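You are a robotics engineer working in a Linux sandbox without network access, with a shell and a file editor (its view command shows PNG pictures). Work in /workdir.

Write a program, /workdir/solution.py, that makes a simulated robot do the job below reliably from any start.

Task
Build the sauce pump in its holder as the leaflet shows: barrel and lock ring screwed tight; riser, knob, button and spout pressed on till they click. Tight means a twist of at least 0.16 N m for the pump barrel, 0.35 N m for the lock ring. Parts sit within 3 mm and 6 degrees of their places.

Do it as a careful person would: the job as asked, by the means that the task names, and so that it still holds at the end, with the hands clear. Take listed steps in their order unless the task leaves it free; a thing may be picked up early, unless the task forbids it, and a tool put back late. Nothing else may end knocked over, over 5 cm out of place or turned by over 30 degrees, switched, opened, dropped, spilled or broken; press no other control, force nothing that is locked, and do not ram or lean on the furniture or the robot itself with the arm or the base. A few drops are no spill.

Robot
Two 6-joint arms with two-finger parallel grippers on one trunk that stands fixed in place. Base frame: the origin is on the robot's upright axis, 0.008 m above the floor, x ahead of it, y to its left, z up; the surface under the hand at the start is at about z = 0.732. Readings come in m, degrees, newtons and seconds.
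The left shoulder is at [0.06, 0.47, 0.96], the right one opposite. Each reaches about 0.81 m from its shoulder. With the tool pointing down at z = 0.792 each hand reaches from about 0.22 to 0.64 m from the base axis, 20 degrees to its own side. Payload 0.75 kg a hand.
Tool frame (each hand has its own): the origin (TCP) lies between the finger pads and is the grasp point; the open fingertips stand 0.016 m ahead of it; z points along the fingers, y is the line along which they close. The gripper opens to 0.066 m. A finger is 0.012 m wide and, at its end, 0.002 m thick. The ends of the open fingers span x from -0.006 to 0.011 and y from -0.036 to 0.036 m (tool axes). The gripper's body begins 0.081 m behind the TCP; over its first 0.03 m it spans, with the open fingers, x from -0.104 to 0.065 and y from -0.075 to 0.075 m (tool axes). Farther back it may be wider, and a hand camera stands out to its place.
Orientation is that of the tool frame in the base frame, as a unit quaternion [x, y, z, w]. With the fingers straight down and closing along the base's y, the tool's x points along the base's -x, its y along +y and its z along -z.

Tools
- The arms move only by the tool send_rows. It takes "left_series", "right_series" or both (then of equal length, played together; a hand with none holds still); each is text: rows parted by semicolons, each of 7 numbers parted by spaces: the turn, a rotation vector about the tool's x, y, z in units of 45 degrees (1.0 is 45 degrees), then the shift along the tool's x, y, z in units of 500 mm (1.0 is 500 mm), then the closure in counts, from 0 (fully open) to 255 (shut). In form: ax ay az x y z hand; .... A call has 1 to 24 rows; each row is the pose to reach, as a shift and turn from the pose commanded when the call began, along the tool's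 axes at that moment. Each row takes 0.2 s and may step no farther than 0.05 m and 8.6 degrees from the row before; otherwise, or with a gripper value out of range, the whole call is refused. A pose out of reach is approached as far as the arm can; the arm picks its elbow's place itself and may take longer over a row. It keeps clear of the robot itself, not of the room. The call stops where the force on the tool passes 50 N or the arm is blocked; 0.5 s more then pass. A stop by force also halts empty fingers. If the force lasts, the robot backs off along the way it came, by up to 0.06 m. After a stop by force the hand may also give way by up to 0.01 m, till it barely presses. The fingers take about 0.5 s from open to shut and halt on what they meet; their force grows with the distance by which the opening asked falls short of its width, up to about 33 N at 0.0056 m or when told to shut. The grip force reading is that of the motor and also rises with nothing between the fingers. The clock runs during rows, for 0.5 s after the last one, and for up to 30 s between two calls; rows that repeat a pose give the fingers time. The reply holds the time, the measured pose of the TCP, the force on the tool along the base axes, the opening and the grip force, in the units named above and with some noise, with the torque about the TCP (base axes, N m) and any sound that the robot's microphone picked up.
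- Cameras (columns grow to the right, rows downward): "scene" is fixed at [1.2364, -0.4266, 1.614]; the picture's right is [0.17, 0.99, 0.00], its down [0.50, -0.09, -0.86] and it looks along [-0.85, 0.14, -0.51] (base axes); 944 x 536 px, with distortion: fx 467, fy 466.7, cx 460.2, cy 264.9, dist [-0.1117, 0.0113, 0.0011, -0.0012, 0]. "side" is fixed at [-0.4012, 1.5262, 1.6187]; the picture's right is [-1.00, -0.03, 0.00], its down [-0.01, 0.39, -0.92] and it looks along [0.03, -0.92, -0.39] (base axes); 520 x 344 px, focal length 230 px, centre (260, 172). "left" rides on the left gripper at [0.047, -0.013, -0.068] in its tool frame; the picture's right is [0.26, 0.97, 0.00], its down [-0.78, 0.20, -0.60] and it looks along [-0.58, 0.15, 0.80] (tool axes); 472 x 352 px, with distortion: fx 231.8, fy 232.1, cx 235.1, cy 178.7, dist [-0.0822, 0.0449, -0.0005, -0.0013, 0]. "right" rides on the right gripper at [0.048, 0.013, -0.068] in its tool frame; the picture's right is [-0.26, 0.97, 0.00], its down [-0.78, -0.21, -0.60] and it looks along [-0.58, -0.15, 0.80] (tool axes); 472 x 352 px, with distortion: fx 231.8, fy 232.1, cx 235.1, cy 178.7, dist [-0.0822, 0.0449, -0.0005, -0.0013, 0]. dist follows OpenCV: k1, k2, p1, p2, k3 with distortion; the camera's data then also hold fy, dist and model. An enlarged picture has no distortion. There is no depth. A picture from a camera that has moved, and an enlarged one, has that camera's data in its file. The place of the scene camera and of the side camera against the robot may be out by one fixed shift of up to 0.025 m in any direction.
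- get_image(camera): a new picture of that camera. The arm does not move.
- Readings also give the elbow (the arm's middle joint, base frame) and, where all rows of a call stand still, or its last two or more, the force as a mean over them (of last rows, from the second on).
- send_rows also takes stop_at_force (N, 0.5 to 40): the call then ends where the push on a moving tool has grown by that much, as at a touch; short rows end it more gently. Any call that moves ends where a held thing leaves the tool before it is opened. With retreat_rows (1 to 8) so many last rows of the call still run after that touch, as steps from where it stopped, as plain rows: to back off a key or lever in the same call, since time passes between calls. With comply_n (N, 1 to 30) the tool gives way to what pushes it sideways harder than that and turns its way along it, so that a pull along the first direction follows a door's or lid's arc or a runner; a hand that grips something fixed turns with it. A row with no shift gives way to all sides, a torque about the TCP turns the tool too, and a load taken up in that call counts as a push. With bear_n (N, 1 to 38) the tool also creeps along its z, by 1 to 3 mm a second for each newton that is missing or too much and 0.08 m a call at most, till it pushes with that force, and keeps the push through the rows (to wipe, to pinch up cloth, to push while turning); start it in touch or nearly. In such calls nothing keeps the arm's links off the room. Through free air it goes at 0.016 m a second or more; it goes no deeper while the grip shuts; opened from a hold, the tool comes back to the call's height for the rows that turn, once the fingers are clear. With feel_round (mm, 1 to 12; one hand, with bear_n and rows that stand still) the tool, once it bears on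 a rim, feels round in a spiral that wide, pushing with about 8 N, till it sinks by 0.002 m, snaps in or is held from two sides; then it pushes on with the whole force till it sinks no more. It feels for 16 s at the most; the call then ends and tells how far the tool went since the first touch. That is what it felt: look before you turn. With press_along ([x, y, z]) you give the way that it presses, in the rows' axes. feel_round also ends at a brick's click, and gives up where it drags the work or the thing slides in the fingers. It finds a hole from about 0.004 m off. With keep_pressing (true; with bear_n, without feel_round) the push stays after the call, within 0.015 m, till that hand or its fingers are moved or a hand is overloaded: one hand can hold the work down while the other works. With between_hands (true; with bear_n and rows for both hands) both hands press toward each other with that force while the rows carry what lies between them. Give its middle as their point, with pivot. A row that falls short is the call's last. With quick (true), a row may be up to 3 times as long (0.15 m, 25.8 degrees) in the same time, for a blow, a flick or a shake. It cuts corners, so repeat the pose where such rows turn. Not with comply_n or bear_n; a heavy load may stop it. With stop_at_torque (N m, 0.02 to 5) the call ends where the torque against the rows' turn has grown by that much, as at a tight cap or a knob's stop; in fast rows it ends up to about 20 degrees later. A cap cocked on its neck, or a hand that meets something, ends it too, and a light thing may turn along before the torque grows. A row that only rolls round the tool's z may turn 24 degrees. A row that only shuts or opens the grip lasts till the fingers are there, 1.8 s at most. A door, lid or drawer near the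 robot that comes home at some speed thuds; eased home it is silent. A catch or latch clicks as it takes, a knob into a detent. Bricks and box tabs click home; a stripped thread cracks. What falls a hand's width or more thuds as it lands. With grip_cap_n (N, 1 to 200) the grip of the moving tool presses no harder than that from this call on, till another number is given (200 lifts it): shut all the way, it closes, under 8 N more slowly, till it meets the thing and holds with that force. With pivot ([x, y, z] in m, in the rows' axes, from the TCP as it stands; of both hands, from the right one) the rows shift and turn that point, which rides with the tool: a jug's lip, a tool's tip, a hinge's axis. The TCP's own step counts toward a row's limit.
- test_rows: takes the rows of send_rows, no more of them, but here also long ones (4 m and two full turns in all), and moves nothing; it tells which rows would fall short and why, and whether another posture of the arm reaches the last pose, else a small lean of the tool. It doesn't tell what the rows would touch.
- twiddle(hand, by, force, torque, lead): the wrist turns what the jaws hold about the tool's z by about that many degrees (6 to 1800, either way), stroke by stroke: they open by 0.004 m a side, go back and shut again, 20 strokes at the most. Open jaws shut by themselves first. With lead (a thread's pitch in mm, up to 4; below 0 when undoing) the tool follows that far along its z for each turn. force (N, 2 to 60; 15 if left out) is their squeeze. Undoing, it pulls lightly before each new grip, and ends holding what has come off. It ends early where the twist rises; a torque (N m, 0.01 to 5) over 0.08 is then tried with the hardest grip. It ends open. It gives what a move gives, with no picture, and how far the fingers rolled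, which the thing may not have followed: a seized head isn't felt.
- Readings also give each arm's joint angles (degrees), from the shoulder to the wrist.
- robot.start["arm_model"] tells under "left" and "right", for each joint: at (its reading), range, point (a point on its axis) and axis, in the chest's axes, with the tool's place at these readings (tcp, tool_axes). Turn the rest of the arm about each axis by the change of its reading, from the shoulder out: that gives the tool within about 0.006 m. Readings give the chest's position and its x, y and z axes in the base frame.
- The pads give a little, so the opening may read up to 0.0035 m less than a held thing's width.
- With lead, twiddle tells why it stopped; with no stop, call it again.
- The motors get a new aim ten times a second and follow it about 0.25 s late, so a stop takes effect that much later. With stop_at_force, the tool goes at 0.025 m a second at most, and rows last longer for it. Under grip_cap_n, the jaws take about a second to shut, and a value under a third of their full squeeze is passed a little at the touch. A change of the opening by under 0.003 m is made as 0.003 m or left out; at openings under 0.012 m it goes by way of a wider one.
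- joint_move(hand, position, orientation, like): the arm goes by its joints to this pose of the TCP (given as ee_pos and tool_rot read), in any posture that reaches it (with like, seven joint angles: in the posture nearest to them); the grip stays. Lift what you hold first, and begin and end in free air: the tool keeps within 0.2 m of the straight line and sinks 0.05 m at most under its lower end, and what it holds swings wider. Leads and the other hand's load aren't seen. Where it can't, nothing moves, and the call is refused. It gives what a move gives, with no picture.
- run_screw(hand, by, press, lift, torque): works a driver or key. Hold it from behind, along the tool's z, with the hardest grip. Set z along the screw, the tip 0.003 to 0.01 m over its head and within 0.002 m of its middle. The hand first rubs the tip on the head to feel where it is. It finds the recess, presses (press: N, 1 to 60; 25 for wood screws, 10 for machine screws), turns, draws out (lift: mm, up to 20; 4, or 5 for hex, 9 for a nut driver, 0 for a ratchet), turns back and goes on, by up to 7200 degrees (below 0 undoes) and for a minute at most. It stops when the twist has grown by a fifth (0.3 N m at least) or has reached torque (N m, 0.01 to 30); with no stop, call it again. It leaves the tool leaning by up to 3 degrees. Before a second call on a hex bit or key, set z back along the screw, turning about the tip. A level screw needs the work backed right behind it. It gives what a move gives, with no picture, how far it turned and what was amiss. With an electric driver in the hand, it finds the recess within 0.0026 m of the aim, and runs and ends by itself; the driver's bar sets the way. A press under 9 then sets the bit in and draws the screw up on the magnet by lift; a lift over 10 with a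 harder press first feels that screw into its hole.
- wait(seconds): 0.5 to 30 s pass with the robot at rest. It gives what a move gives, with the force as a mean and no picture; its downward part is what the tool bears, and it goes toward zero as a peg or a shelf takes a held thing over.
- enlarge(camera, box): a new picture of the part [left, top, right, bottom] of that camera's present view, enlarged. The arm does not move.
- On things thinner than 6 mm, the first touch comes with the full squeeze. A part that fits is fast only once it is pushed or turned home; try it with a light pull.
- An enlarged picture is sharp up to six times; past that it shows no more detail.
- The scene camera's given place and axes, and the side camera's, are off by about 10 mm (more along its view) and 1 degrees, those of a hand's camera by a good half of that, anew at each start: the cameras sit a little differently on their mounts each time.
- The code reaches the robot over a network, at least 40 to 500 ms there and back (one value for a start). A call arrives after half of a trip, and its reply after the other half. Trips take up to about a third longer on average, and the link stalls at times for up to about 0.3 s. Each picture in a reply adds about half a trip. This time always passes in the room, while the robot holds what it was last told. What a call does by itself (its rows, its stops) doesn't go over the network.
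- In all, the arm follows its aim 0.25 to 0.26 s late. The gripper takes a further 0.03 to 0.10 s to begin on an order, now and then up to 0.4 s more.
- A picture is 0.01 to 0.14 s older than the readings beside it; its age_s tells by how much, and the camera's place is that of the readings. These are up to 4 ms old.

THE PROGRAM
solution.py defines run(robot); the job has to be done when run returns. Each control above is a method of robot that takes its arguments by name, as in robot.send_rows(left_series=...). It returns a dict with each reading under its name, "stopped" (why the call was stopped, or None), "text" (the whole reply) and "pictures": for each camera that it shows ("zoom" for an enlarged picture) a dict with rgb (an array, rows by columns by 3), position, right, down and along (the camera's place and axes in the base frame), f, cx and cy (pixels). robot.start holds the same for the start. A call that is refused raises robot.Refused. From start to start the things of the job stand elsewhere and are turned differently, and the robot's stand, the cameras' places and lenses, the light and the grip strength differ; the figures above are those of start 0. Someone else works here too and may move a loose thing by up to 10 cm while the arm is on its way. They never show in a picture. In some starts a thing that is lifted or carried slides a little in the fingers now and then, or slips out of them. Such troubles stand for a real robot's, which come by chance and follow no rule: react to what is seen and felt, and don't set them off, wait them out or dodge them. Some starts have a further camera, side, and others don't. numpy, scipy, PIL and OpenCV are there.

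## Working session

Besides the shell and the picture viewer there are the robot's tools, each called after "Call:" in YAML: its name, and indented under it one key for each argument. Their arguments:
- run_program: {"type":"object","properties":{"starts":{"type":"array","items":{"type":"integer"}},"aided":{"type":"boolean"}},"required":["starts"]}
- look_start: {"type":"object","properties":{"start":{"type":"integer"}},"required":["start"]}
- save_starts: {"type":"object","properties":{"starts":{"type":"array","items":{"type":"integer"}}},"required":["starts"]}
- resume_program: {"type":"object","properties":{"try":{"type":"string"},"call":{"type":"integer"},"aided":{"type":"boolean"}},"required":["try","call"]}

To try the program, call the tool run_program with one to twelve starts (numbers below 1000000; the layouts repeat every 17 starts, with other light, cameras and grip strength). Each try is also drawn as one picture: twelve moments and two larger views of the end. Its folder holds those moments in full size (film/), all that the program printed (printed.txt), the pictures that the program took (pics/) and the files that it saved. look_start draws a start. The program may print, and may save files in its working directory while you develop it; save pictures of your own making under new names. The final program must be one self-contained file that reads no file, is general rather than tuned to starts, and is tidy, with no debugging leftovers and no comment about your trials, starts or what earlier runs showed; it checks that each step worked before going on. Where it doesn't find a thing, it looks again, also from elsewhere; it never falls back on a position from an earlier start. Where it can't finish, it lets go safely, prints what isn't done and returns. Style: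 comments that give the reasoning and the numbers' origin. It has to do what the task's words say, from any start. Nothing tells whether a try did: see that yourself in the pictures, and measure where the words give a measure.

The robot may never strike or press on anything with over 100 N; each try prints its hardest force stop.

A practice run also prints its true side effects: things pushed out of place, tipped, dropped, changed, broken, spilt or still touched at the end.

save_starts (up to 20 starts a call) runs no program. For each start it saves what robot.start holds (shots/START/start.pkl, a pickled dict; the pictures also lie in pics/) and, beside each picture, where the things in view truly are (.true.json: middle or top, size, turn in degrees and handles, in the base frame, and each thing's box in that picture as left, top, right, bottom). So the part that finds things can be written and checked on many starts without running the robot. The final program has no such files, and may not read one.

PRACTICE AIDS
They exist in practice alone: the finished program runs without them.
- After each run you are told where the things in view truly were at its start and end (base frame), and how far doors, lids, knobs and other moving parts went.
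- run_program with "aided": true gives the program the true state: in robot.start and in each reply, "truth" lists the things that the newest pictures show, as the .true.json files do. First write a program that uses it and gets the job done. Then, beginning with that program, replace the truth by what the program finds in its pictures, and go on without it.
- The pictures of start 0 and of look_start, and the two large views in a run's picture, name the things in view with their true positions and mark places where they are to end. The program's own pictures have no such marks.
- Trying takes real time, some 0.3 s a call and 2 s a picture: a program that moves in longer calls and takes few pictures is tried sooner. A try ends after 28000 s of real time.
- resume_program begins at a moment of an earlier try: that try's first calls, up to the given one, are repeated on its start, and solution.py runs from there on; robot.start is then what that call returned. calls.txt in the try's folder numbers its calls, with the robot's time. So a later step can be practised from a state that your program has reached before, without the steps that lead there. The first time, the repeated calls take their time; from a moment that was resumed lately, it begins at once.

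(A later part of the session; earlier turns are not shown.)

View /workdir/tmp/a.png

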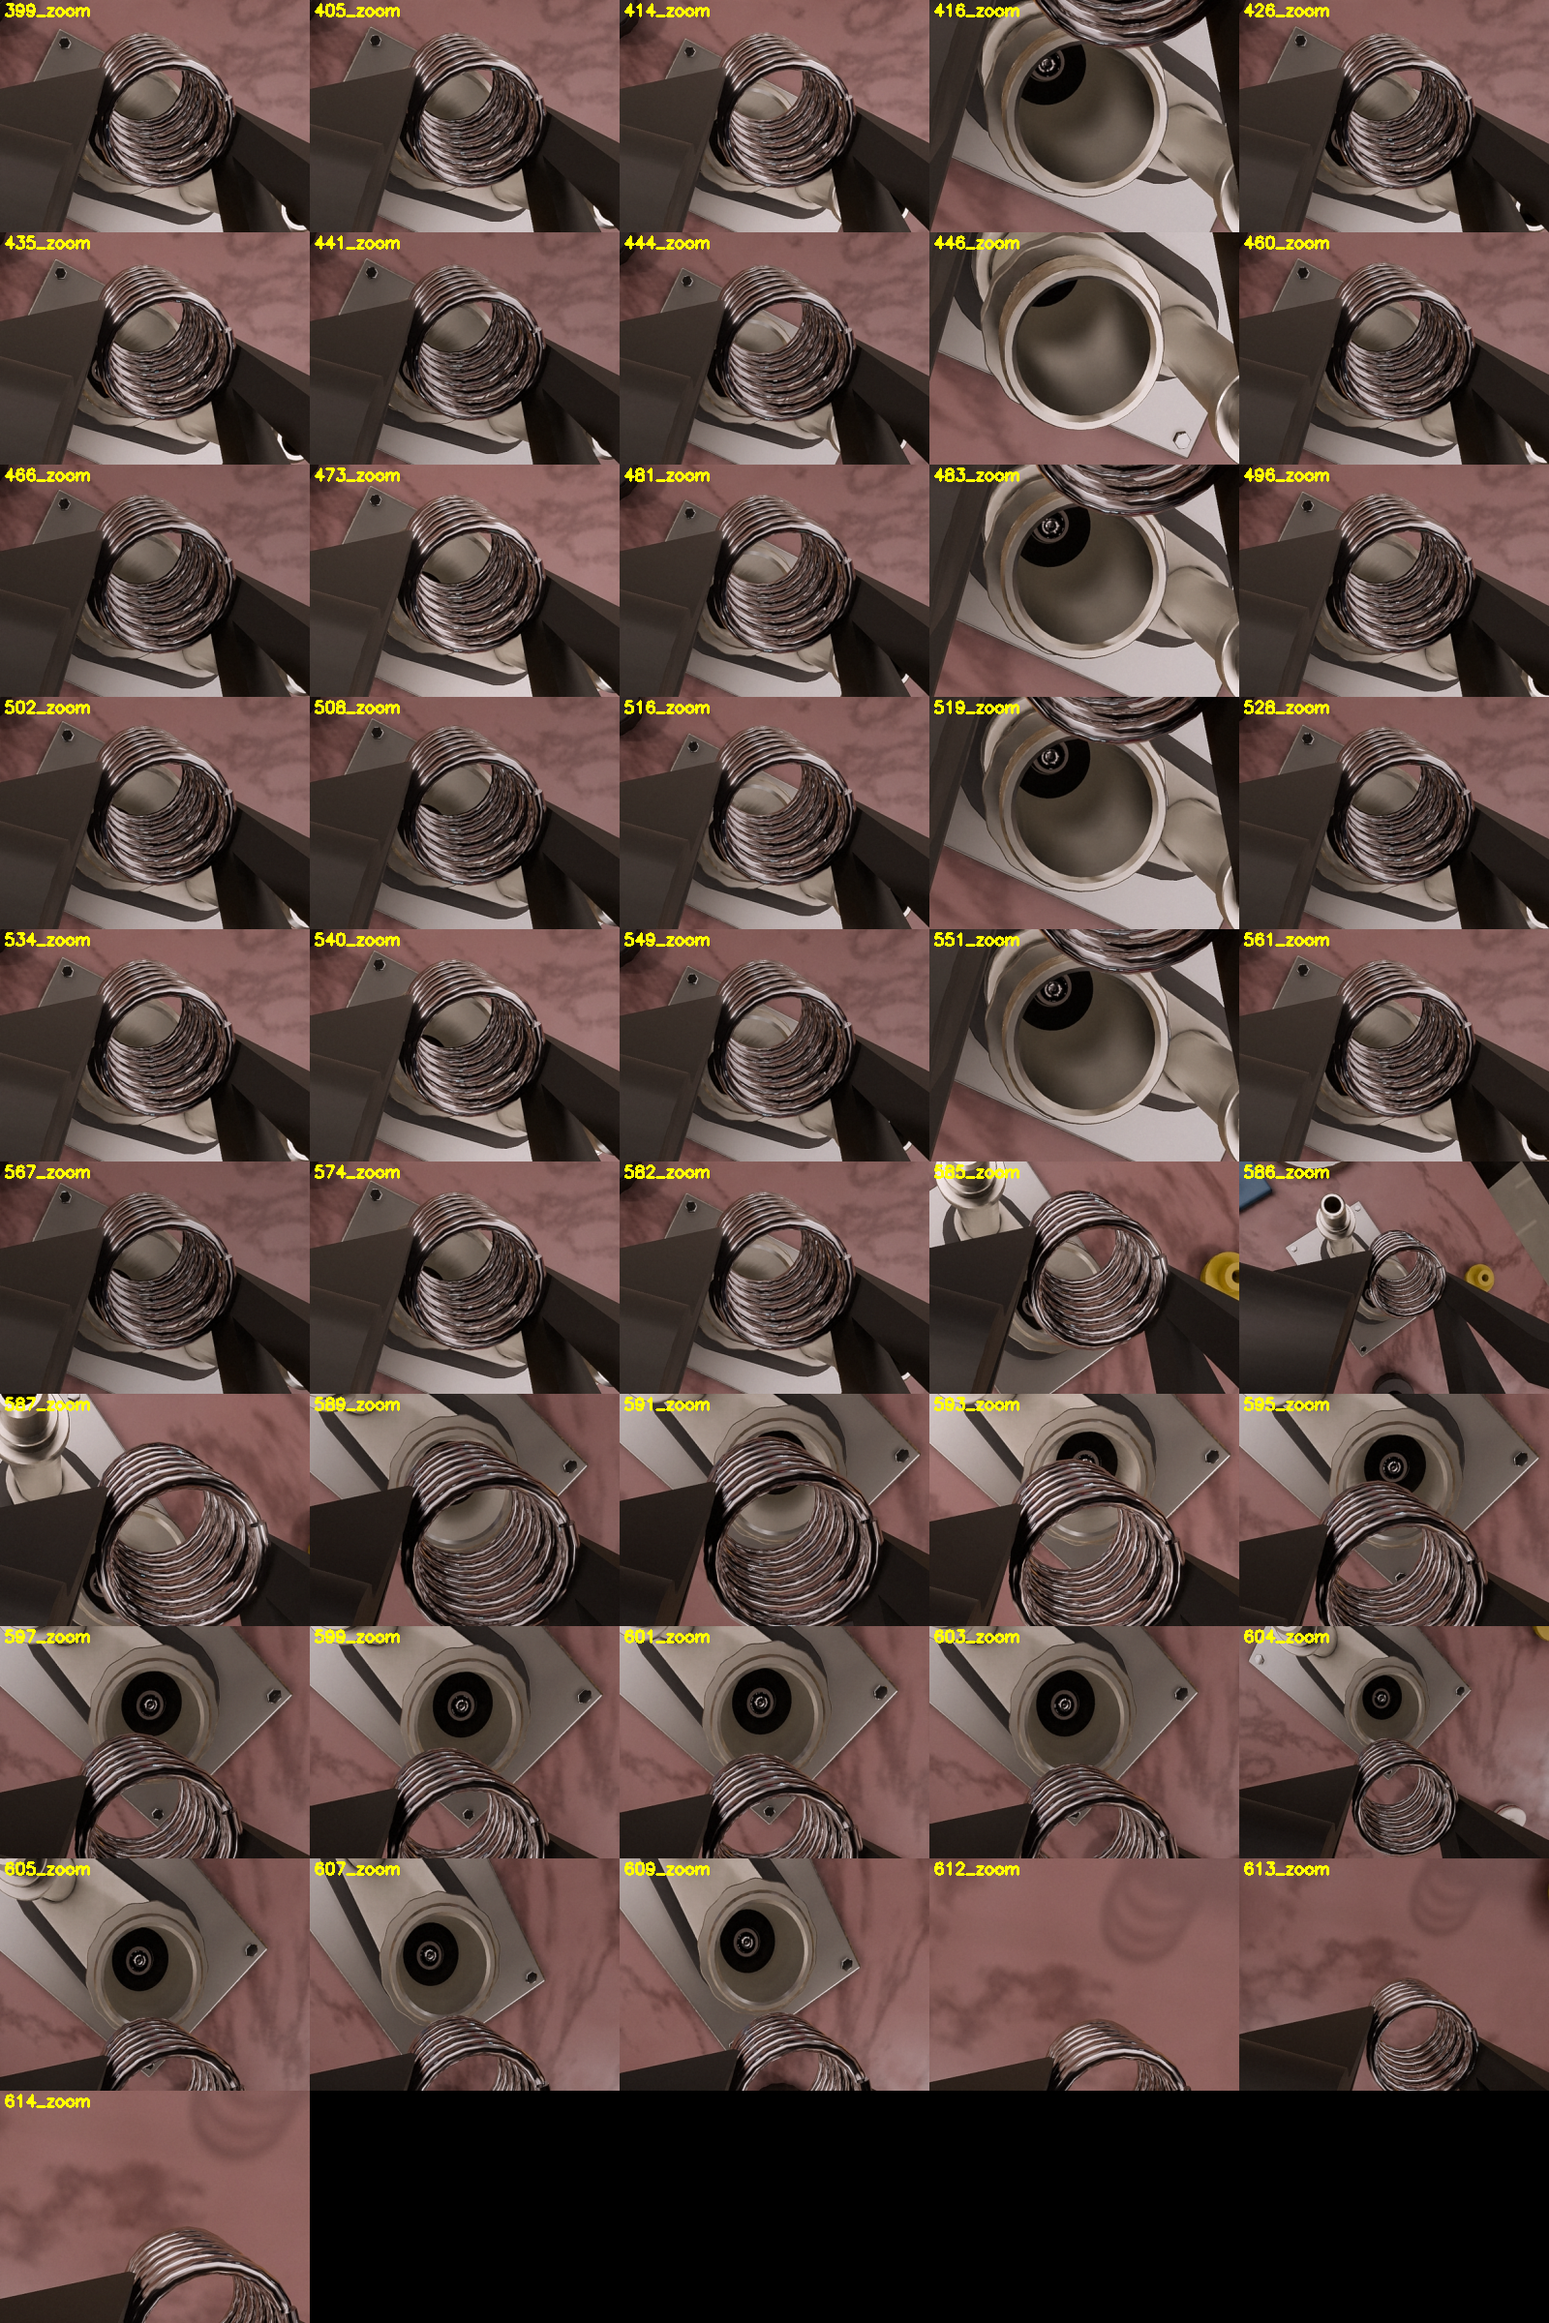

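```bash
cd /workdir && cat src/e_shapes.py src/c_view.py; grep -l SPRING_ENVELOPE tmp/*.py dev/*.py; cat dev/collect.py; cat dev/off.py
```

```text
# ---------------------------------------------------------------- shapes
# A shape tells how far a point lies from it (for collisions and hidden lines) and which lines a camera sees on it.
# Dimensions are given in millimetres.

def outline(*discs):
    """Points and outward normals round the convex hull of discs (x, y, radius)."""
    discs = np.array(discs, float) * MM
    angles = np.radians(np.arange(0, 360, 0.25))
    normals = np.c_[np.cos(angles), np.sin(angles)]
    outermost = discs[np.argmax(normals @ discs[:, :2].T + discs[:, 2], axis=1)]
    return outermost[:, :2] + outermost[:, 2:] * normals, normals


def rectangle(long, wide):
    return [(x * long / 2, y * wide / 2, 0) for x in (-1, 1) for y in (-1, 1)]


class Swept:
    """A profile of (radius, height) corners swept round the z axis, or round a core given as a hull of discs.

    The profile runs outward, up and inward; one that begins and ends at radius 0 fills its core.
    """
    CELL = 0.2 * MM

    def __init__(self, profile, core=((0, 0, 0),), at=(0, 0, 0), rotation=np.eye(3)):
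        self.corners = np.array(profile, float) * MM
        self.frame = pose(rotation, np.array(at) * MM)
        self.core, self.normals = outline(*core)
        self.round = len(core) == 1
        self.solid = self.corners[0, 0] == 0
        closed = self.corners.copy()
        if self.solid:
            closed = np.vstack([[-1, closed[0, 1]], closed, [-1, closed[-1, 1]]])
        self.low, self.high = self.corners.min(0) - 5 * MM, self.corners.max(0) + 5 * MM
        grid = np.stack(np.meshgrid(*[np.arange(a, b + self.CELL, self.CELL) for a, b in zip(self.low, self.high)],
                                    indexing="ij"), -1)
        nearest, crossings = np.inf, 0
        for a, b in zip(closed, np.roll(closed, -1, axis=0)):
            offset = grid - a
            share = np.clip(offset @ unit(b - a) / max(length(b - a), 1e-9), 0, 1)
            nearest = np.minimum(nearest, np.linalg.norm(offset - share[..., None] * (b - a), axis=-1))
            left = offset[..., 1] * (b - a)[0] > offset[..., 0] * (b - a)[1]
            crossings += ((a[1] > grid[..., 1]) != (b[1] > grid[..., 1])) & (left == (b[1] > a[1]))
        self.field = np.where(crossings % 2, -nearest, nearest)
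        self.points = apply(self.frame, np.vstack([self.ring(r, z, 2 * MM)[0] for r, z in self.corners]))

    def depth(self, points):
        local = (points - self.frame[:3, 3]) @ self.frame[:3, :3]
        if self.round:
            radius = np.hypot(local[..., 0], local[..., 1])
        else:
            normals = self.normals[::20]
            radius = (local[..., :2] @ normals.T - (self.core[::20] * normals).sum(1)).max(-1)
        r, z = np.clip(radius, self.low[0], self.high[0]), np.clip(local[..., 2], self.low[1], self.high[1])
        near = self.field[((r - self.low[0]) / self.CELL + 0.5).astype(int),
                          ((z - self.low[1]) / self.CELL + 0.5).astype(int)]
        return near + np.hypot(np.maximum(radius - r, 0 if self.solid else r - radius), local[..., 2] - z)

    def ring(self, radius, height, step):
        """Evenly spaced points, with tangents, on the line that one corner of the profile draws."""
        path = self.core + max(radius, 0.01 * MM) * self.normals
        path = np.vstack([path, path[:1]])
        run = np.r_[0, np.cumsum(np.linalg.norm(np.diff(path, axis=0), axis=1))]
        count = int(run[-1] / step) + 1
        marks = (np.arange(count) + 0.5) * run[-1] / count
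        turn = np.interp(marks, run, np.linspace(0, 2 * np.pi, len(run)))
        return (np.c_[np.interp(marks, run, path[:, 0]), np.interp(marks, run, path[:, 1]), np.full(count, height)],
                np.c_[-np.sin(turn), np.cos(turn), np.zeros(count)])

    def lines(self, eye, step):
        """Points and tangents of the corners' rings, and of the outlines where the faces turn away from the eye."""
        eye = (eye - self.frame[:3, 3]) @ self.frame[:3, :3]
        found = [self.ring(r, z, step) for r, z in self.corners if r > 0]
        out = ((eye[:2] - self.core) * self.normals).sum(1)
        for a, b in zip(self.corners, np.roll(self.corners, -1, axis=0)):
            if abs(b[1] - a[1]) < 0.5 * step or a[0] == b[0] == 0:
                continue
            facing = (b[1] - a[1]) * (out - a[0]) - (b[0] - a[0]) * (eye[2] - a[1]) > 0
            count = int(length(b - a) / step) + 1
            for k in np.nonzero(facing != np.roll(facing, 1))[0]:
                start, end = (np.r_[self.core[k] + r * self.normals[k], z] for r, z in (a, b))
                found.append((start + np.outer((np.arange(count) + 0.5) / count, end - start),
                              np.tile(unit(end - start), (count, 1))))
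        points, tangents = (np.vstack(column) for column in zip(*found))
        return apply(self.frame, points), tangents @ self.frame[:3, :3].T


class Wire:
    """All points within a radius of a path: a bent tube or, if the path is one point, a ball."""

    def __init__(self, path, radius):
        path, self.radius = np.array(path, float) * MM, radius * MM
        run = np.r_[0, np.cumsum(np.linalg.norm(np.diff(path, axis=0), axis=1))]
        marks = np.linspace(0, run[-1], int(run[-1] / (0.5 * MM)) + 1)
        self.path = np.stack([np.interp(marks, run, column) for column in path.T], -1)
        self.tree = cKDTree(self.path)
        ways = unit(np.array([way for way in np.ndindex(3, 3, 3) if way != (1, 1, 1)]) - 1.0)
        self.points = (self.path[::8, None] + self.radius * ways).reshape(-1, 3)

    def depth(self, points):
        return self.tree.query(points)[0] - self.radius

    def lines(self, eye, step):
        if len(self.path) == 1:
            sight = unit(self.path - eye)
            first = unit(np.cross(sight, [0.6, 0.7, 0.1]))
            angles = np.arange(0, 2 * np.pi, step / self.radius)[:, None]
            middles, sides = self.path, np.cos(angles) * first + np.sin(angles) * np.cross(sight, first)
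        else:
            # A thin tube gets more points than its length is worth, as it tells most about the turn of its part.
            every = slice(None, None, max(int(step / (1.2 * MM)), 1))
            middles, sight = np.tile(self.path[every], (2, 1)), np.tile(unit(self.path[every] - eye), (2, 1))
            ahead = np.gradient(self.path, axis=0)[every]
            sides = unit(np.cross(sight, np.vstack([ahead, -ahead])))
        sine = self.radius / np.linalg.norm(middles - eye, axis=1, keepdims=True)
        return middles + self.radius * (sides * np.sqrt(1 - sine ** 2) - sight * sine), np.cross(sight, sides)


class Hull:
    """A convex solid, of which no lines are used."""

    def __init__(self, corners):
        self.points = np.array(corners, float) * MM
        self.faces = np.unique(ConvexHull(self.points).equations.round(6), axis=0)

    def depth(self, points):
        return (points @ self.faces[:, :3].T + self.faces[:, 3]).max(-1)


class Shape:
    """Solids, less cavities."""

    def __init__(self, *solids, cavities=()):
        self.solids, self.cavities = solids, cavities
        self.points = np.vstack([solid.points for solid in solids])
        self.middle = (self.points.min(0) + self.points.max(0)) / 2
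        self.radius = np.linalg.norm(self.points - self.middle, axis=1).max()

    def depth(self, points):
        inner = np.min([solid.depth(points) for solid in self.solids], axis=0)
        return np.max([inner] + [-cavity.depth(points) for cavity in self.cavities], axis=0)

    @cached_property
    def skin(self):
        """Points spread over the surface, a few millimetres apart: random ones are slid onto it."""
        spacing, chance = max(3 * MM, self.radius / 18), np.random.default_rng(0)
        points = chance.uniform(self.points.min(0) - 3 * MM, self.points.max(0) + 3 * MM, (12000, 3))
        for _ in range(3):
            slope = np.stack([self.depth(points + step) - self.depth(points - step) for step in 0.5 * MM * np.eye(3)], -1)
            points -= unit(slope) * self.depth(points)[:, None]
        points = np.vstack([self.points, points])
        points = points[np.abs(self.depth(points)) < 0.3 * MM]
        return points[np.unique(np.round(points / spacing), axis=0, return_index=True)[1]]

    def lines(self, eye, step):
        found = [piece.lines(eye, step) for piece in (*self.solids, *self.cavities)]
        points, tangents = (np.vstack(column) for column in zip(*found))
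        keep = np.abs(self.depth(points)) < 0.25 * MM
        return points[keep], tangents[keep]

    def hides(self, points, eye):
        """Whether the shape stands between these points and the eye, found by stepping along each sight line."""
        ways = unit(eye - points)
        nearest = ((self.middle - points) * ways).sum(1)
        half = self.radius ** 2 - ((points + nearest[:, None] * ways - self.middle) ** 2).sum(1)
        half = np.sqrt(np.maximum(half, 0))
        gone = np.maximum(nearest - half, 0.8 * MM)
        end = np.minimum(nearest + half, np.linalg.norm(eye - points, axis=1))
        hidden, going = np.zeros(len(points), bool), np.nonzero(gone < end)[0]
        for count in range(60):
            if not len(going):
                break
            depth = self.depth(points[going] + gone[going, None] * ways[going])
            hidden[going] = depth < -0.2 * MM
            gone[going] += np.maximum(depth, (0.6 + 0.05 * count) * MM)
            going = going[~hidden[going] & (gone[going] < end[going])]
        return hidden


# ---------------------------------------------------------------- pictures

def given_place(picture):
    """The camera's pose as the robot reckons it (x right, y down, z along)."""
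    u, _, v = np.linalg.svd(np.column_stack([picture["right"], picture["down"], picture["along"]]))
    return pose(u @ v, picture["position"])


class View:
    """A picture of a hand camera, with its true place."""

    def __init__(self, picture, arm, motors=None):
        self.arm, self.gap, self.rgb = arm, arm.gap, picture["rgb"]
        self.focal = np.array([picture["f"], picture.get("fy", picture["f"])])
        self.centre = np.array([picture["cx"], picture["cy"]])
        self.dist = np.array(picture.get("dist", np.zeros(5)), float)
        self.motors = arm.solve(given_place(picture) @ inverse(arm.given_mount))[0] if motors is None else motors
        self.locate()

    def locate(self):
        self.tool = self.arm.forward(self.arm.actual(self.motors))
        self.place = self.tool @ self.arm.mount
        self.eye = self.place[:3, 3]
        self.hiders = fingers_at(self.tool, self.gap)

    def clear(self):
        """A mask of the pixels that are well clear of the hand's own fingers."""
        height, width = self.rgb.shape[:2]
        pixels = np.stack(np.meshgrid(np.arange(2, width, 4), np.arange(2, height, 4)), -1)
        points = self.eye + 0.2 * unit(self.rays(pixels)) @ self.place[:3, :3].T
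        hidden = np.any([shape.hides(apply(inverse(place), points), apply(inverse(place), self.eye))
                         for shape, place in self.hiders], axis=0)
        mask = cv2.erode((~hidden).reshape(pixels.shape[:2]).astype(np.uint8), np.ones((5, 5)))
        return cv2.resize(mask, (width, height), interpolation=cv2.INTER_NEAREST)

    @cached_property
    def edges(self):
        return edge_field(self.rgb)

    def project(self, points):
        """Pixels of points; those behind the camera or far off its axis come out beyond the picture."""
        local = (points - self.eye) @ self.place[:3, :3]
        depth = np.maximum(local[..., 2], 1e-3)
        x, y = local[..., 0] / depth, local[..., 1] / depth
        if self.dist.any():
            k1, k2, p1, p2, k3 = self.dist
            r2 = np.minimum(x * x + y * y, 2.2)
            scale = 1 + r2 * (k1 + r2 * (k2 + r2 * k3))
            x, y = (x * scale + 2 * p1 * x * y + p2 * (r2 + 2 * x * x),
                    y * scale + 2 * p2 * x * y + p1 * (r2 + 2 * y * y))
        return np.stack([x, y], -1) * self.focal + self.centre

    def rays(self, pixels):
        """Directions in the camera's own axes."""
        matrix = np.array([[self.focal[0], 0, self.centre[0]], [0, self.focal[1], self.centre[1]], [0, 0, 1]])
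        flat = cv2.undistortPointsIter(np.asarray(pixels, float).reshape(-1, 1, 2), matrix, self.dist,
                                       None, None, (cv2.TERM_CRITERIA_COUNT, 12, 0)).reshape(-1, 2)
        return np.c_[flat, np.ones(len(flat))]

    def contains(self, pixels, margin=2):
        size = np.array(self.rgb.shape[1::-1])
        return np.all((pixels >= margin) & (pixels <= size - 1 - margin), axis=-1)
tmp/e4.py
tmp/final_a.py
tmp/g2.py
tmp/solution_052.py
dev/sol.py
"""dev/collect.py RUN: replays and saves each Bench.measure / measure_grip situation to fits.pkl"""
import sys,copy; sys.path.insert(0,'/workdir/dev')
from replay import *
run=sys.argv[1]; out=[]; GG={}
def lean(v): v=copy.copy(v); v.__dict__.pop('edges',None); v.arm=None; return v
def patch(G,R):
    GG['G']=G; m0,g0=G['Bench'].measure,G['measure_grip']
    def measure(b,t,spread,count=2,others=()):
        before=t.place; s=m0(b,t,spread,count,others)
        out.append(dict(where=sys._getframe(1).f_code.co_name,call=R.calls,kind=t.kind,before=before,after=t.place,views=[lean(v) for v in t.views[-count:]],spread=spread,hiders=b.hiders(t),share=s,truth=R.latest,table=b.table)); return s
    def grip(b):
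        before=b.grip; t=b.held
        try: g0(b)
        finally: out.append(dict(where='grip',call=R.calls,kind=t.kind,before=before,after=b.grip,views=[lean(t.views[-1])],hiders=b.hiders(t),truth=R.latest,table=b.table,gap=b.working.gap,width=b.width,clarity=getattr(t,"clarity",0)))
    G['Bench'].measure,G['measure_grip']=measure,grip
first=int(re.search(r'\[(\d+)\] checkpoint stock',open(f'/workdir/runs/{run}/log.txt').read())[1])
replay(run,[99999],patch,first)
rec.save_state(out,f'/workdir/runs/{run}/fits.pkl',GG['G']); print(run,len(out),out[-1]['call'])
"""offline: arms and views of a logged survey"""
import sys,pickle,os,glob,json,time; sys.path.insert(0,'/workdir/dev')
from sol import *
from util import *
import rec
def raw(run):
    L=rec.load(run)
    class R: start=L[0][2]
    arms={n:Arm(R,n) for n in('left','right')}; views=[]
    for n,kw,r in L[1:]:
        if n=='send_rows':
            for a in arms.values(): a.read(r)
        if n=='get_image' and len(views)<32:
            a=arms[kw['camera']]; v=View(r['pictures'][a.name],a); v.before=a.motors.copy(); v.age=r['pictures'][a.name].get('age_s'); v.truth=r.get('truth',[]); views.append(v)
    return list(arms.values()),views,L
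def survey(run):
    arms,views,L=raw(run); c=run+'/cal.pkl'
    if not os.path.exists(c):
        t,m=calibrate(arms,views,0.738); pickle.dump((t,[(a.offset,a.mount) for a in arms]),open(c,'wb'))
    t,cal=pickle.load(open(c,'rb'))
    for a,(o,m) in zip(arms,cal): a.offset,a.mount=o,m
    for v in views: v.locate()
    truth={}
    for v in views:
        for x in v.truth: 
            if not any(n==x['name'] and length(np.array(c)-x['centre'])<.012 for n,c in truth): truth[(x['name'],tuple(x['centre']))]=x
    return arms,views,t,list(truth.values())
def chart(run,views,t):
    f=run+'/chart.pkl'
    if not os.path.exists(f):
        d=Chart(views,t,(.18,-.75),(.86,.72)); d.views=None; del d.edges; pickle.dump(d,open(f,'wb'))
    c=pickle.load(open(f,'rb')); c.views=views; return c
def state(run,name='state.pkl'):
    import sol
    class U(pickle.Unpickler):
        def persistent_load(s,k): return {**rec._names(vars(sol)),'robot':None}[k]
    S=U(open(f'{run}/{name}','rb')).load()
    for a in S['b'].arms: a.__dict__.setdefault('gain',np.ones(6))
    return S
def overlay(v,things,hiders=(),scale=1,g=0.7,cols=((0,255,255),(255,0,255),(255,255,0))):
    im=cv2.resize(gam(v.rgb,g),None,fx=scale,fy=scale,interpolation=cv2.INTER_CUBIC)
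    for (sh,P),c in zip(things,cols*9):
        for p in Sighting(v,sh,P,[np.eye(4)],hiders).pixels: cv2.circle(im,tuple(np.round(((p+0.5)*scale-0.5)*8).astype(int)),8,c,-1,cv2.LINE_AA,3)
    return im
def fits(run):
    import sol
    class U(pickle.Unpickler):
        def persistent_load(s,k): return {**rec._names(vars(sol)),'robot':None}[k]
    return U(open(f'/workdir/runs/{run}/fits.pkl','rb')).load()
```

```bash
cd /workdir && cat tmp/g2.py; cat dev/replay.py; cat dev/prelude.py | head -80; cat dev/exp_all.py; ls runs/*/fits.pkl; ls runs | wc -l; df -h /workdir | tail -1; cat dev/rec.py
```

```text
import sys; sys.path.insert(0,'dev')
from off import *
import collections
out=[]
for run in sys.argv[2:]:
    F=fits(run); clar=0; first=None
    for k,f in enumerate(F):
        if f['where']=='take': clar=f['share']; first=None
        if f['where']=='grip':
            v=f['views'][0]; kind=f['kind']; shape=kind.shape
            tr=[t for t in f['truth'] if kind.name.split()[-1] in t['name']]
            if kind is SPRING: shape,v=SPRING_ENVELOPE,outlined(v,apply(v.tool@f['before'],shape.middle))
            r=[]
            for sp in ((1.2,.8,1.2,1.5,2.5,1.5),(4,.8,4,2,9,2)):
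                P,s=likeliest(shape,kind.rolls(v.tool@f['before']),[v],sp,v.tool,f['hiders'])
                mid=apply(P,kind.shape.middle)
                e=min([length(np.array(t['centre'])-mid) for t in tr],default=-1e-3); r+=[s,e/MM]
            out.append((run,k,kind.name,clar,*r))
pickle.dump(out,open(sys.argv[1],'wb'))
"""dev/replay.py RUN call call ...: replays the run's own program on its log, saves the bench before the call after each as at<call>.pkl"""
import sys,time,re,os,builtins,pickle,cv2; sys.path.insert(0,'/workdir/dev')
import rec
class Done(BaseException): pass
class Fake(rec.Rec):
    class Refused(Exception): pass
    def __init__(s,p,first,last,hook):
        s.f=open(p+'/log.pkl','rb'); s.calls=-1; s.last=last; s.hook=hook; s.latest=[]; s.now=0
        while s.calls<first: n,s.start=s.next(s.calls==first-1)
    def next(s,decode=True):
        n,k,r=pickle.load(s.f); s.calls+=1; s.latest=r.get('truth') or s.latest
        for pic in (r.get('pictures') or {}).values() if decode else (): pic['rgb']=cv2.imdecode(pic['rgb'],cv2.IMREAD_COLOR)
        return n,r
    def __getattr__(s,name):
        def f(**kw):
            s.hook(s.calls)
            if s.calls>=s.last: raise Done
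            n,r=s.next(); assert n==name,(s.calls,n,name); return r
        return f
def replay(run,calls,patch=None,first=None):
    p='/workdir/runs/'+run; G={'__name__':'old'}; exec(open(p+'/solution.py').read(),G); builtins.LOG=lambda *a:None
    cps=[(int(m[1]),m[2]) for m in re.finditer(r'\[(\d+)\] checkpoint (\w+)',open(p+'/log.txt').read()) if int(m[1])<=(min(calls) if first is None else first)]
    def hook(n):
        if n in calls and not patch:
            for t in b.things:
                for v in t.views: v.__dict__.pop('edges',None)
            rec.save_state(dict(b=b,truth=R.latest,calls=n),f'{p}/at{n}.pkl',G)
    R=G['REC']=Fake(p,cps[-1][0] if cps else 0,max(calls),hook)
    if patch: patch(G,R)
    try:
        if cps: b=rec.load_state(f'{p}/{cps[-1][1]}.pkl',G,R)['b']; k=0 if cps[-1][1]=='stock' else int(cps[-1][1][1:])+1
        else: b=G['Bench'](R); G['take_stock'](b); k=0
        if not hasattr(b,'pump'): b.pump=G['Pump'](b)
        for s in G['STEPS'][k:]: G['carry_out'](b,b.pump,s)
    except Done: pass
    except Exception as e: print(run,'replay ended',R.calls,repr(e))
if __name__=='__main__': replay(sys.argv[1],[int(a) for a in sys.argv[2:]])


import sys,time,pickle,glob
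sys.path.insert(0,'/workdir/dev')
import rec
from rec import Rec
np.set_printoptions(linewidth=200,suppress=True,precision=2)
def _log(*a):
    with open('log.txt','a') as f: print(f'[{REC.calls}]',*a,file=f)
builtins.LOG=_log
def begin(robot,state=None):
    global REC
    REC=Rec(robot)
    if state is None: return Bench(REC)
    S=rec.load_state(glob.glob('/workdir/runs/'+state)[0],globals(),REC); REC.calls=S['calls']; REC.truth=S['truth']
    for a in S['b'].arms:
        a.snaps=0; a.__dict__.setdefault('gain',np.ones(6))
        if not hasattr(a,'doubt'): a.doubt,a.stickiness=np.full(6,8.),np.ones(6)
    return S['b']
def checkpoint(b,name='state'):
    for t in b.things:
        t.views=t.views[-4:]
        for v in t.views: v.__dict__.pop('edges',None)
    rec.save_state(dict(b=b,truth=REC.truth,calls=REC.calls),name+'.pkl',globals()); log('checkpoint',name)
def true(name): return [(x['centre'],x['yaw'],x['tilt'],x['foot_top_z']) for x in REC.latest if name in x['name']]
def one(b,k,n=0): return [t for t in b.things if t.kind is k][n]
def fmt(P): return f'{P[:3,3]*1e3} {np.degrees(rotvec(P[:3,:3]))}'
def miss(a,T): return f'{(a.tool[:3,3]-T[:3,3])*1e3} {np.degrees(rotvec(a.tool[:3,:3]@T[:3,:3].T))}'
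def extra(a): return ' | '.join(l for l in a.reply['text'].split('\n') if not l.startswith(('left_','right_','chest','time_s','head','stops so')) and 'joints allow' not in l)
def show(b,a,name): 
    import cv2; cv2.imwrite(name+'.png',a.picture().rgb[...,::-1])
_tr=[]
def trace(b=None,P=None):
    if b is None:
        log(' path',' '.join(_tr)); _tr.clear(); return
    a=b.working; d=((a.tool@b.grip)[:3,3]-P[:3,3])*1e3
    _tr.append(f'({d[0]:.1f} {d[1]:.1f} {d[2]:.1f} F{a.force[2]:.0f}){extra(a)}')
exec(open('/workdir/dev/faults.py').read(),globals())
import traceback
RESUME=None
def run(robot):
    t0=time.process_time(); b=begin(robot,RESUME and RESUME[0]); k=RESUME[1] if RESUME else -1; b.__dict__.setdefault('origin',None)
    arm_faults()
    try:
        if not RESUME: take_stock(b); checkpoint(b,'stock')
        if not hasattr(b,'pump'): b.pump=Pump(b)
        for k in range(max(k,0),len(STEPS)):
            log('STEP',k,STEPS[k].kind.name); carry_out(b,b.pump,STEPS[k]); checkpoint(b,f's{k}')
        k='all'; withdraw(b)
    except Exception as e:
        log(traceback.format_exc()); print('STOP',k,repr(e))
        try: withdraw(b)
        except Exception as e: log(traceback.format_exc())
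    log('END',k,'cpu',round(time.process_time()-t0),'sim',REC.now)
runs/045_start49/fits.pkl
runs/045_start50/fits.pkl
runs/045_start51/fits.pkl
runs/045_start52/fits.pkl
runs/045_start54/fits.pkl
runs/045_start57/fits.pkl
runs/045_start58/fits.pkl
runs/045_start59/fits.pkl
runs/045_start60/fits.pkl
runs/045_start73/fits.pkl
runs/050_start66/fits.pkl
runs/050_start67/fits.pkl
runs/050_start71/fits.pkl
runs/050_start74/fits.pkl
runs/050_start75/fits.pkl
runs/050_start76/fits.pkl
runs/050_start78/fits.pkl
runs/050_start79/fits.pkl
runs/050_start90/fits.pkl
runs/050_start94/fits.pkl
138
/dev/vda        252G   21G   61G  25% /
"""Development only: a robot wrapper that logs every call and reply."""
import pickle, numpy as np, cv2
class Rec:
    def __init__(s, robot):
        s._r=robot; s.start=robot.start; s.Refused=robot.Refused
        s._f=open('log.pkl','wb'); s.calls=-1; s.truth=[]; s.now=0; s._put('start',{},robot.start)
    def _put(s,name,kw,r):
        r=dict(r); s.calls+=1; s.now=r.get('time_s',s.now)
        new=r.get('truth') or []
        s.latest=new or getattr(s,'latest',[])
        for x in new:
            same=[t for t in s.truth if t['name']==x['name'] and not any(t is n for n in new)]
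            near=[t for t in same if np.linalg.norm(np.array(t['centre'])-x['centre'])<.006]
            drop=near if x['name'] in('valve ball','portion ring') else same
            s.truth=[t for t in s.truth if not any(t is d for d in drop)]+[x]
        if r.get('pictures'):
            r['pictures']={c:{**p,'rgb':cv2.imencode('.png',p['rgb'])[1]} for c,p in r['pictures'].items()}
        pickle.dump((name,kw,r),s._f); s._f.flush()
    def note(s,tag,**kw):
        pickle.dump(('note',dict(tag=tag,**kw),{}),s._f); s._f.flush()
    def __getattr__(s,name):
        def f(**kw):
            r=getattr(s._r,name)(**kw); s._put(name,kw,r); return r
        return f
def load(run):
    import glob
    p=run if '/' in str(run) else glob.glob(f'/workdir/runs/{int(run):03d}_*')[0]
    out=[]
    with open(p+'/log.pkl','rb') as f:
        while True:
            try: n,kw,r=pickle.load(f)
            except Exception: break
            for c,pic in (r.get('pictures') or {}).items(): pic['rgb']=cv2.imdecode(pic['rgb'],cv2.IMREAD_COLOR)
            out.append((n,kw,r))
    return out

def _names(G):
    out={}
    def add(k,v):
        if isinstance(v,type) and v.__module__==G['Arm'].__module__ or type(v).__name__ in('Shape','Kind'): out.setdefault(k,v)
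    for k,v in G.items():
        add(k,v)
        if isinstance(v,dict) and k.isupper():
            for kk,vv in v.items(): add(f'{k}/{kk}',vv)
    return out
def save_state(obj,path,G):
    ids={id(v):k for k,v in _names(G).items()}
    class P(pickle.Pickler):
        def persistent_id(s,o): return 'robot' if isinstance(o,Rec) else ids.get(id(o))
    with open(path,'wb') as f: P(f).dump(obj)
def load_state(path,G,robot=None):
    names={**_names(G),'robot':robot}
    class U(pickle.Unpickler):
        def persistent_load(s,k): return names[k]
    return U(open(path,'rb')).load()
```

Call:
save_starts:
  starts: [100,104]

```text
shots/100: start.pkl, pics/000_scene.true.json, pics/000_right.true.json, pics/000_left.true.json, pics/000_side.true.json
shots/104: start.pkl, pics/000_scene.true.json, pics/000_right.true.json, pics/000_left.true.json, pics/000_side.true.json
```

```bash
cd /workdir && export OMP_NUM_THREADS=1 && cat src/j_bench.py; sed -n 1,75p src/l_plan.py
```

```text
# ---------------------------------------------------------------- moving about and looking

SAFE = 20 * MM  # kept from all things on the way; the arm cuts corners by up to 15 mm
FLOOR = 40 * MM  # a further height kept on the way: together they clear a lying barrel that someone has moved


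class Thing:
    def __init__(self, kind, place):
        self.kind, self.shape, self.place, self.views = kind, kind.shape, kind.like(place), []
        self.clarity = 0  # the share of its lines that showed when it was picked up

    @property
    def middle(self):
        return apply(self.place, self.shape.middle)

    @property
    def skin(self):
        return apply(self.place, self.shape.skin)


def strain(q):
    """A cost for postures near the joints' limits, where the arm is least exact and has no room to correct."""
    _, shoulder, elbow, forearm, wrist, roll = np.moveaxis(np.abs(np.degrees(q)), -1, 0)
    excess = [(shoulder - 65) / 4, (50 - elbow) / 18, (forearm - 60) / 35, (35 - wrist) / 15, (wrist - 103) / 14,
              (roll - 150) / 18]
    return (np.maximum(excess, 0) ** 2).sum(0)


def hand_clearance(points, gap):
    """Least distances of the fingers and of the gripper's body from points in tool axes."""
    folded = np.stack([points[..., 0], np.abs(points[..., 1]) - gap / 2, points[..., 2]], -1)
    return FINGERS[1].depth(folded).min(-1, initial=1), HAND_BODY.depth(points).min(-1, initial=1)


class Bench:
    """The arms and what is known to lie on the table. One arm works at a time while the other is parked."""

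    def __init__(self, robot):
        self.arms = [Arm(robot, "left"), Arm(robot, "right")]
        self.table, self.things, self.ghosts, self.shunned = 0.738, [], [], []
        self.edges = self.neutral = self.working = None
        self.held = self.grip = self.width = self.origin = None

    def margin(self, points):
        """How far points lie within the table's edges."""
        return -(points[..., :2] @ self.edges[:, :2].T + self.edges[:, 2]).max(-1)

    def obstacles(self, *but):
        """Points on the things known, and on the ghosts of those that may still be where they were lost."""
        skins = [thing.skin for thing in self.things + self.ghosts if thing not in (self.held, *but)]
        return np.vstack([np.zeros((0, 3)), *skins])

    def hiders(self, *but):
        return [(thing.shape, thing.place) for thing in self.things if thing not in but]

    def clearance(self, arm, q, points, gap=None):
        """The least distances of an arm and its load from these points and from the level floor above the table."""
        tool, joints, _ = arm.chain(q)
        local, gap = apply(inverse(tool), points), arm.gap if gap is None else gap
        local = local[np.linalg.norm(local + [0, 0, 0.06], axis=1) < 0.26]
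        corners = np.vstack([finger_corners(gap), HAND_BODY.points])
        forearm = joints[3] - joints[2]
        high = points[points[:, 2] > joints[3, 2] - 0.1] - joints[2]
        high -= np.outer(np.clip(high @ forearm / FOREARM ** 2, 0, 1), forearm)
        gaps = [*hand_clearance(local, gap), np.linalg.norm(high, axis=1).min(initial=1) - 45 * MM]
        if self.held and arm is self.working:
            shape = self.held.shape
            corners = np.vstack([corners, apply(self.grip, shape.skin)])
            local = apply(inverse(self.grip), local)
            gaps.append(shape.depth(local[np.linalg.norm(local - shape.middle, axis=1) < shape.radius + SAFE]).min(initial=1))
        return np.array([min(gaps), (corners @ tool[2, :3]).min() + tool[2, 3] - self.table - FLOOR])

    def climb(self, arm, q, back, height):
        """Postures from q back along the fingers, then up to a height; toward the shoulder if the reach needs it."""
        path = [q]
        for by in np.arange(0.025, back + 0.01, 0.025):
            posture, fine = arm.solve(drawn_back(arm.forward(q), by))
            if not fine:
                break
            path.append(posture)
        for _ in range(20):
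            tool = arm.forward(path[-1])
            rise, inward = min(self.table + height - tool[2, 3], 0.03), arm.inward(tool[:3, 3])
            if rise < 3 * MM:
                break
            choices, fine = arm.solve([shifted(tool, rise * UP + pull * inward) for pull in np.arange(0, 0.05, 0.005)])
            fine &= np.abs(choices - path[-1]).max(1) < 0.5
            path.append(choices[fine.argmax()] if fine.any() else path[-1] - [0, rise / 0.5, 0, 0, 0, 0])
        return path

    def travel(self, arm, goal, gap=None):
        """Go to a posture by the lowest way that is free. The fingers take a new gap once they have climbed clear."""
        if self.working not in (None, arm):
            self.travel(self.working, PARKED)
        self.working, points = arm, self.obstacles()
        ends = [(q, width, self.clearance(arm, q, points, width) - 3 * MM, arm.forward(q)[:3, 3])
                for q, width in ((arm.q, None), (goal, gap))]

        @cache
        def lack(q, width):
            # Near its ends the way may be as tight as they are.
            needed = np.min([room + np.array([0.25, 0.5]) * length(arm.forward(q)[:3, 3] - end)
                             for _, _, room, end in ends], axis=0).clip(max=SAFE)
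            return max(*(needed - self.clearance(arm, q, points, width)) / needed.clip(4 * MM), 0)

        def rated(path, width):
            clear = all(arm.clear_of_body(arm.forward(q)) for q in path[1:])
            return max(0.5 * (not clear), *(lack(tuple(q), width) for q in path)), path

        best = (0.7, None, None)
        for height in (0, 0.08, 0.11, 0.14, 0.18, 0.22, 0.27, 0.33, 0.4):
            up, down = (min((rated(self.climb(arm, q, back, height), width) for back in (0, 0.05, 0.1)), key=itemgetter(0))
                        for q, width, _, _ in ends)
            across = rated([up[1][-1], *arm.arc(up[1][-1], down[1][-1], 0.03)], gap)
            best = min(best, (max(up[0], across[0], down[0]), up[1][1:], across[1][1:] + down[1][-2::-1]), key=itemgetter(0))
            if best[0] == 0:
                break
        if best[0]: log(" travel lack", round(best[0], 2))
        _, up, rest = best
        if rest is None:
            raise Trouble("there is no free way for the arm")
        if gap is not None:
            if up:
                arm.follow(up)
            arm.want_gap(gap)
        arm.follow(rest if gap is not None else up + rest)

    def shown(self, arm, q, thing, marks):
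        """The share of these points on a thing that an arm's camera would see past the other things and its fingers."""
        view = View(arm.lens, arm, arm.as_read(q))
        hiders = view.hiders + self.hiders(thing, self.held) + ([(self.held.shape, view.tool @ self.grip)] if self.held else [])
        hidden = [shape.hides(apply(inverse(place), marks), apply(inverse(place), view.eye)) for shape, place in hiders]
        return (view.contains(view.project(marks), 8) & ~np.any(hidden, axis=0)).mean()

    def viewpoint(self, arms, thing, slant):
        """An arm and a posture from which a thing shows at about this slant, from a side not seen yet."""
        middle, points, choices = thing.middle, self.obstacles(), []
        back = max(2.6 * thing.shape.radius - 0.1, 0)
        # Where the thing is to stand in tool axes: ahead of the fingers, or on the side that the camera faces.
        stances = np.array([(0.005, 0, 0.1), (0.005, 0, 0.15), (-0.05, 0, 0.08), (-0.1, 0, 0.06), (-0.08, 0, 0.15)])
        stances += back * unit(stances - [0.047, 0, -0.068])
        for arm in arms:
            outward = bearing(middle - arm.shoulder)
            turns = [tool_pose((0, 0, 0), outward + side, lean, roll - side) for roll in range(-150, 151, 30)
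                     for side, lean in ((0, 0), (0, 20), (0, 40), (0, 55), (60, 30), (-60, 30), (180, 20))]
            tools = np.array([shifted(turn, middle - turn[:3, :3] @ stance) for turn in turns for stance in stances])
            q, fine = arm.solve(tools)
            sights = (tools @ arm.mount)[:, :3, 3] - middle
            cost = (strain(q) + np.abs(q - arm.q).max(1) / 3 + 1.5 * (arm is not self.working)
                    + 15 * np.linalg.norm(sights, axis=1) + np.abs(np.degrees(np.arccos(unit(sights)[:, 2])) - slant) / 10)
            for view in thing.views[-3:]:
                cost += 5 * np.exp(7 * (unit(sights) @ unit(view.eye - middle) - 1))
            choices += [(cost[k], arm, q[k]) for k in np.nonzero(fine)[0]]
        best, marks = (np.inf, None, None), thing.skin[::len(thing.skin) // 20 + 1]
        for cost, arm, q in sorted(choices, key=itemgetter(0)):
            if cost >= best[0]:
                break
            if self.clearance(arm, q, points).min() > SAFE:
                best = min(best, (cost + 6 * (1 - self.shown(arm, q, thing, marks)), arm, q), key=itemgetter(0))
        if best[1] is None:
            raise Trouble(f"no camera gets a view of the {thing.kind.name}")
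        return best[1:]

    def snap(self, arm, thing, margin=8 * MM):
        """A close-up of a thing from where the arm stands."""
        around = margin * np.vstack([np.eye(3), -np.eye(3)])
        thing.views.append(arm.close_up((thing.skin[::5, None] + around).reshape(-1, 3)))

    def look(self, thing, slant, margin=8 * MM):
        arm, q = self.viewpoint([self.working] if self.held else self.arms, thing, slant)
        self.travel(arm, q)
        self.snap(arm, thing, margin)

    def measure(self, thing, spread, count=2, others=()):
        """Fit a thing to its newest close-ups, also from other poses. Returns the share of its lines that were met."""
        places = [*thing.kind.lookalikes(thing.place), *others]
        place, share = match(thing.kind, places, thing.views[-count:], spread, self.hiders(thing))
        thing.place = thing.kind.like(place, thing.place)
        if thing.kind is BALL:
            # Balls glint with 0.45 or more, other round things with 0.3 at the most.
            share *= ramp(np.mean([glint(view, thing.middle) for view in thing.views[-count:]]), 0.15, 0.4)
        return share


# ---------------------------------------------------------------- planning holds
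# A part may have to change hands, or to be stood up, on its way to the pump. It is then put down on a free spot of
# the table and taken anew. The cheapest chain of such holds is found by a search.

PAD_X, TIP_Z = 2.5 * MM, 16 * MM  # the middle of a pad's width, and the fingertips, in tool axes
EYE = np.array([47, 13, -68]) * MM  # a hand's camera, likewise
OPENING = 12 * MM  # how much wider than a part the fingers go round it
GRAZE = -1.5 * MM  # as a last resort the fingers may brush a neighbour by this much
STOPOVER = 3  # the cost of putting a part down on its way; a hand that leans by 35 degrees costs 1
SPINS = range(0, 360, 15)


class Pinch:
    """Where the fingers take a part: a point between them, its width there and how far the tips reach beyond it.

    They close across the z of axes, at any of the spins about it.
    """

    def __init__(self, point, width, bite, cost=0.0, spins=SPINS, axes=np.eye(3)):
        self.frame, self.width, self.bite = pose(axes, np.array(point) * MM), width * MM, bite * MM
        self.cost, self.spins = cost, spins


PINCHES = {
    BLOCK: [Pinch((0, 0, 26), 55.8, 9, 0, (0, 180)), Pinch((0, 0, 17), 55.8, 9, 1, (0, 180))],
    BALL: [Pinch((0, 0, 8), 16, 6), Pinch((0, 0, 8), 16, 3.5, 1.5)],
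    BARREL: [Pinch((0, 0, 81), 53.4, 10), Pinch((0, 0, 46), 43, 10, 0.3), Pinch((0, 0, 46), 43, 5, 1.5)],
    RISER: [Pinch((0, 0, 101), 17.8, 7.5), Pinch((0, 0, 52), 23.8, 9, 0.3), Pinch((0, 0, 52), 23.8, 4, 1.3)],
    SPRING: [Pinch((0, 0, 37), 34, 8), Pinch((0, 0, 22), 34, 8, 1), Pinch((0, 0, 41), 34, 2, 4)],
    PISTON: [Pinch((0, 0, 86), 9, 12), Pinch((0, 0, 45), 9, 5, 1)],
    GUIDE: [Pinch((0, 0, 20), 22, 5), Pinch((0, 0, 21), 22, 4, 0.3), Pinch((0, 0, 21.5), 22, 3, 0.7),
            Pinch((0, 0, 12), 41.8, 6, 1.5)],
    LID: [Pinch((22 + 73.3 * np.cos(a), 73.3 * np.sin(a), 10), 2.9, 6.5, 0, (np.degrees(a) + 90, np.degrees(a) - 90))
          for a in np.radians(SPINS)],
    LOCK_RING: [Pinch((0, 0, 11), 56.4, 6), Pinch((0, 0, 11), 56.4, 1, 2), Pinch((0, 0, 11), 56.4, -4, 6)],
    RING: [Pinch((0, 0, 6), 24, 4), Pinch((0, 0, 7.5), 24, 3, 0.7)],
    KNOB: [Pinch((0, 0, 19), 42, 9), Pinch((0, 0, 18.5), 42, 3, 2)],
    BUTTON: [Pinch((0, 0, 10.5), 25.8, 4), Pinch((0, 0, 11.5), 25.8, 2.5, 0.7)],
    SPOUT: [Pinch((0, 0, 19), 26.8, 9), Pinch((0, 0, 9), 26.8, 4.5, 0.7),
            Pinch((29, 0, 26.9), 8.8, 5, 1.5, range(0, 360, 20), rot_y(90))]}


@cache
def symmetries(kind, step):
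    """Turns that leave a part as it is, so many degrees apart."""
    pitches = range(-60, 61, 10) if kind.symmetry == "ball" else [0]
    return np.array([turned(np.eye(4), rot_z(spin) @ rot_y(pitch), kind.shape.middle)
                     for spin in range(0, 360, 360 if kind.symmetry == "none" else step) for pitch in pitches])


@cache
def grips(kind):
    """Poses of the tool in a part's frame, less those that symmetry gives, each with its width and cost."""
    found = []
    for pinch in PINCHES[kind]:
        for spin in pinch.spins if kind.symmetry == "none" else [0]:
            for pitch in range(0, 360, {"ball": 360, "none": 10}.get(kind.symmetry, 5)):
                tool = pinch.frame @ tool_pose((0, 0, 0), spin, pitch) @ pose(position=[-PAD_X, 0, pinch.bite - TIP_Z])
                points = apply(inverse(tool), kind.shape.skin)
                shut, body = hand_clearance(points, pinch.width)
                wide = hand_clearance(points, min(pinch.width + OPENING, FULL_GAP))[0]
                if shut > -0.6 * MM and wide > 0.5 * MM and body > 10 * MM:
                    # What hangs behind the fingers cannot be measured well.
                    hidden = np.any([shape.hides(apply(inverse(place), points), apply(inverse(place), EYE))
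                                     for shape, place in fingers_at(np.eye(4), pinch.width)], axis=0).mean()
                    found.append((tool, pinch.width, pinch.cost + 2 * ramp(hidden, 0.42, 0.5)))
    return [np.array(column) for column in zip(*found)]


class Stop:
    """A pose that a part is taken or let go in, coming down from lift above, and the stop that it then settles in."""

    def __init__(self, place, cost=0.0, lift=0.025, opening=OPENING, rest=None):
```

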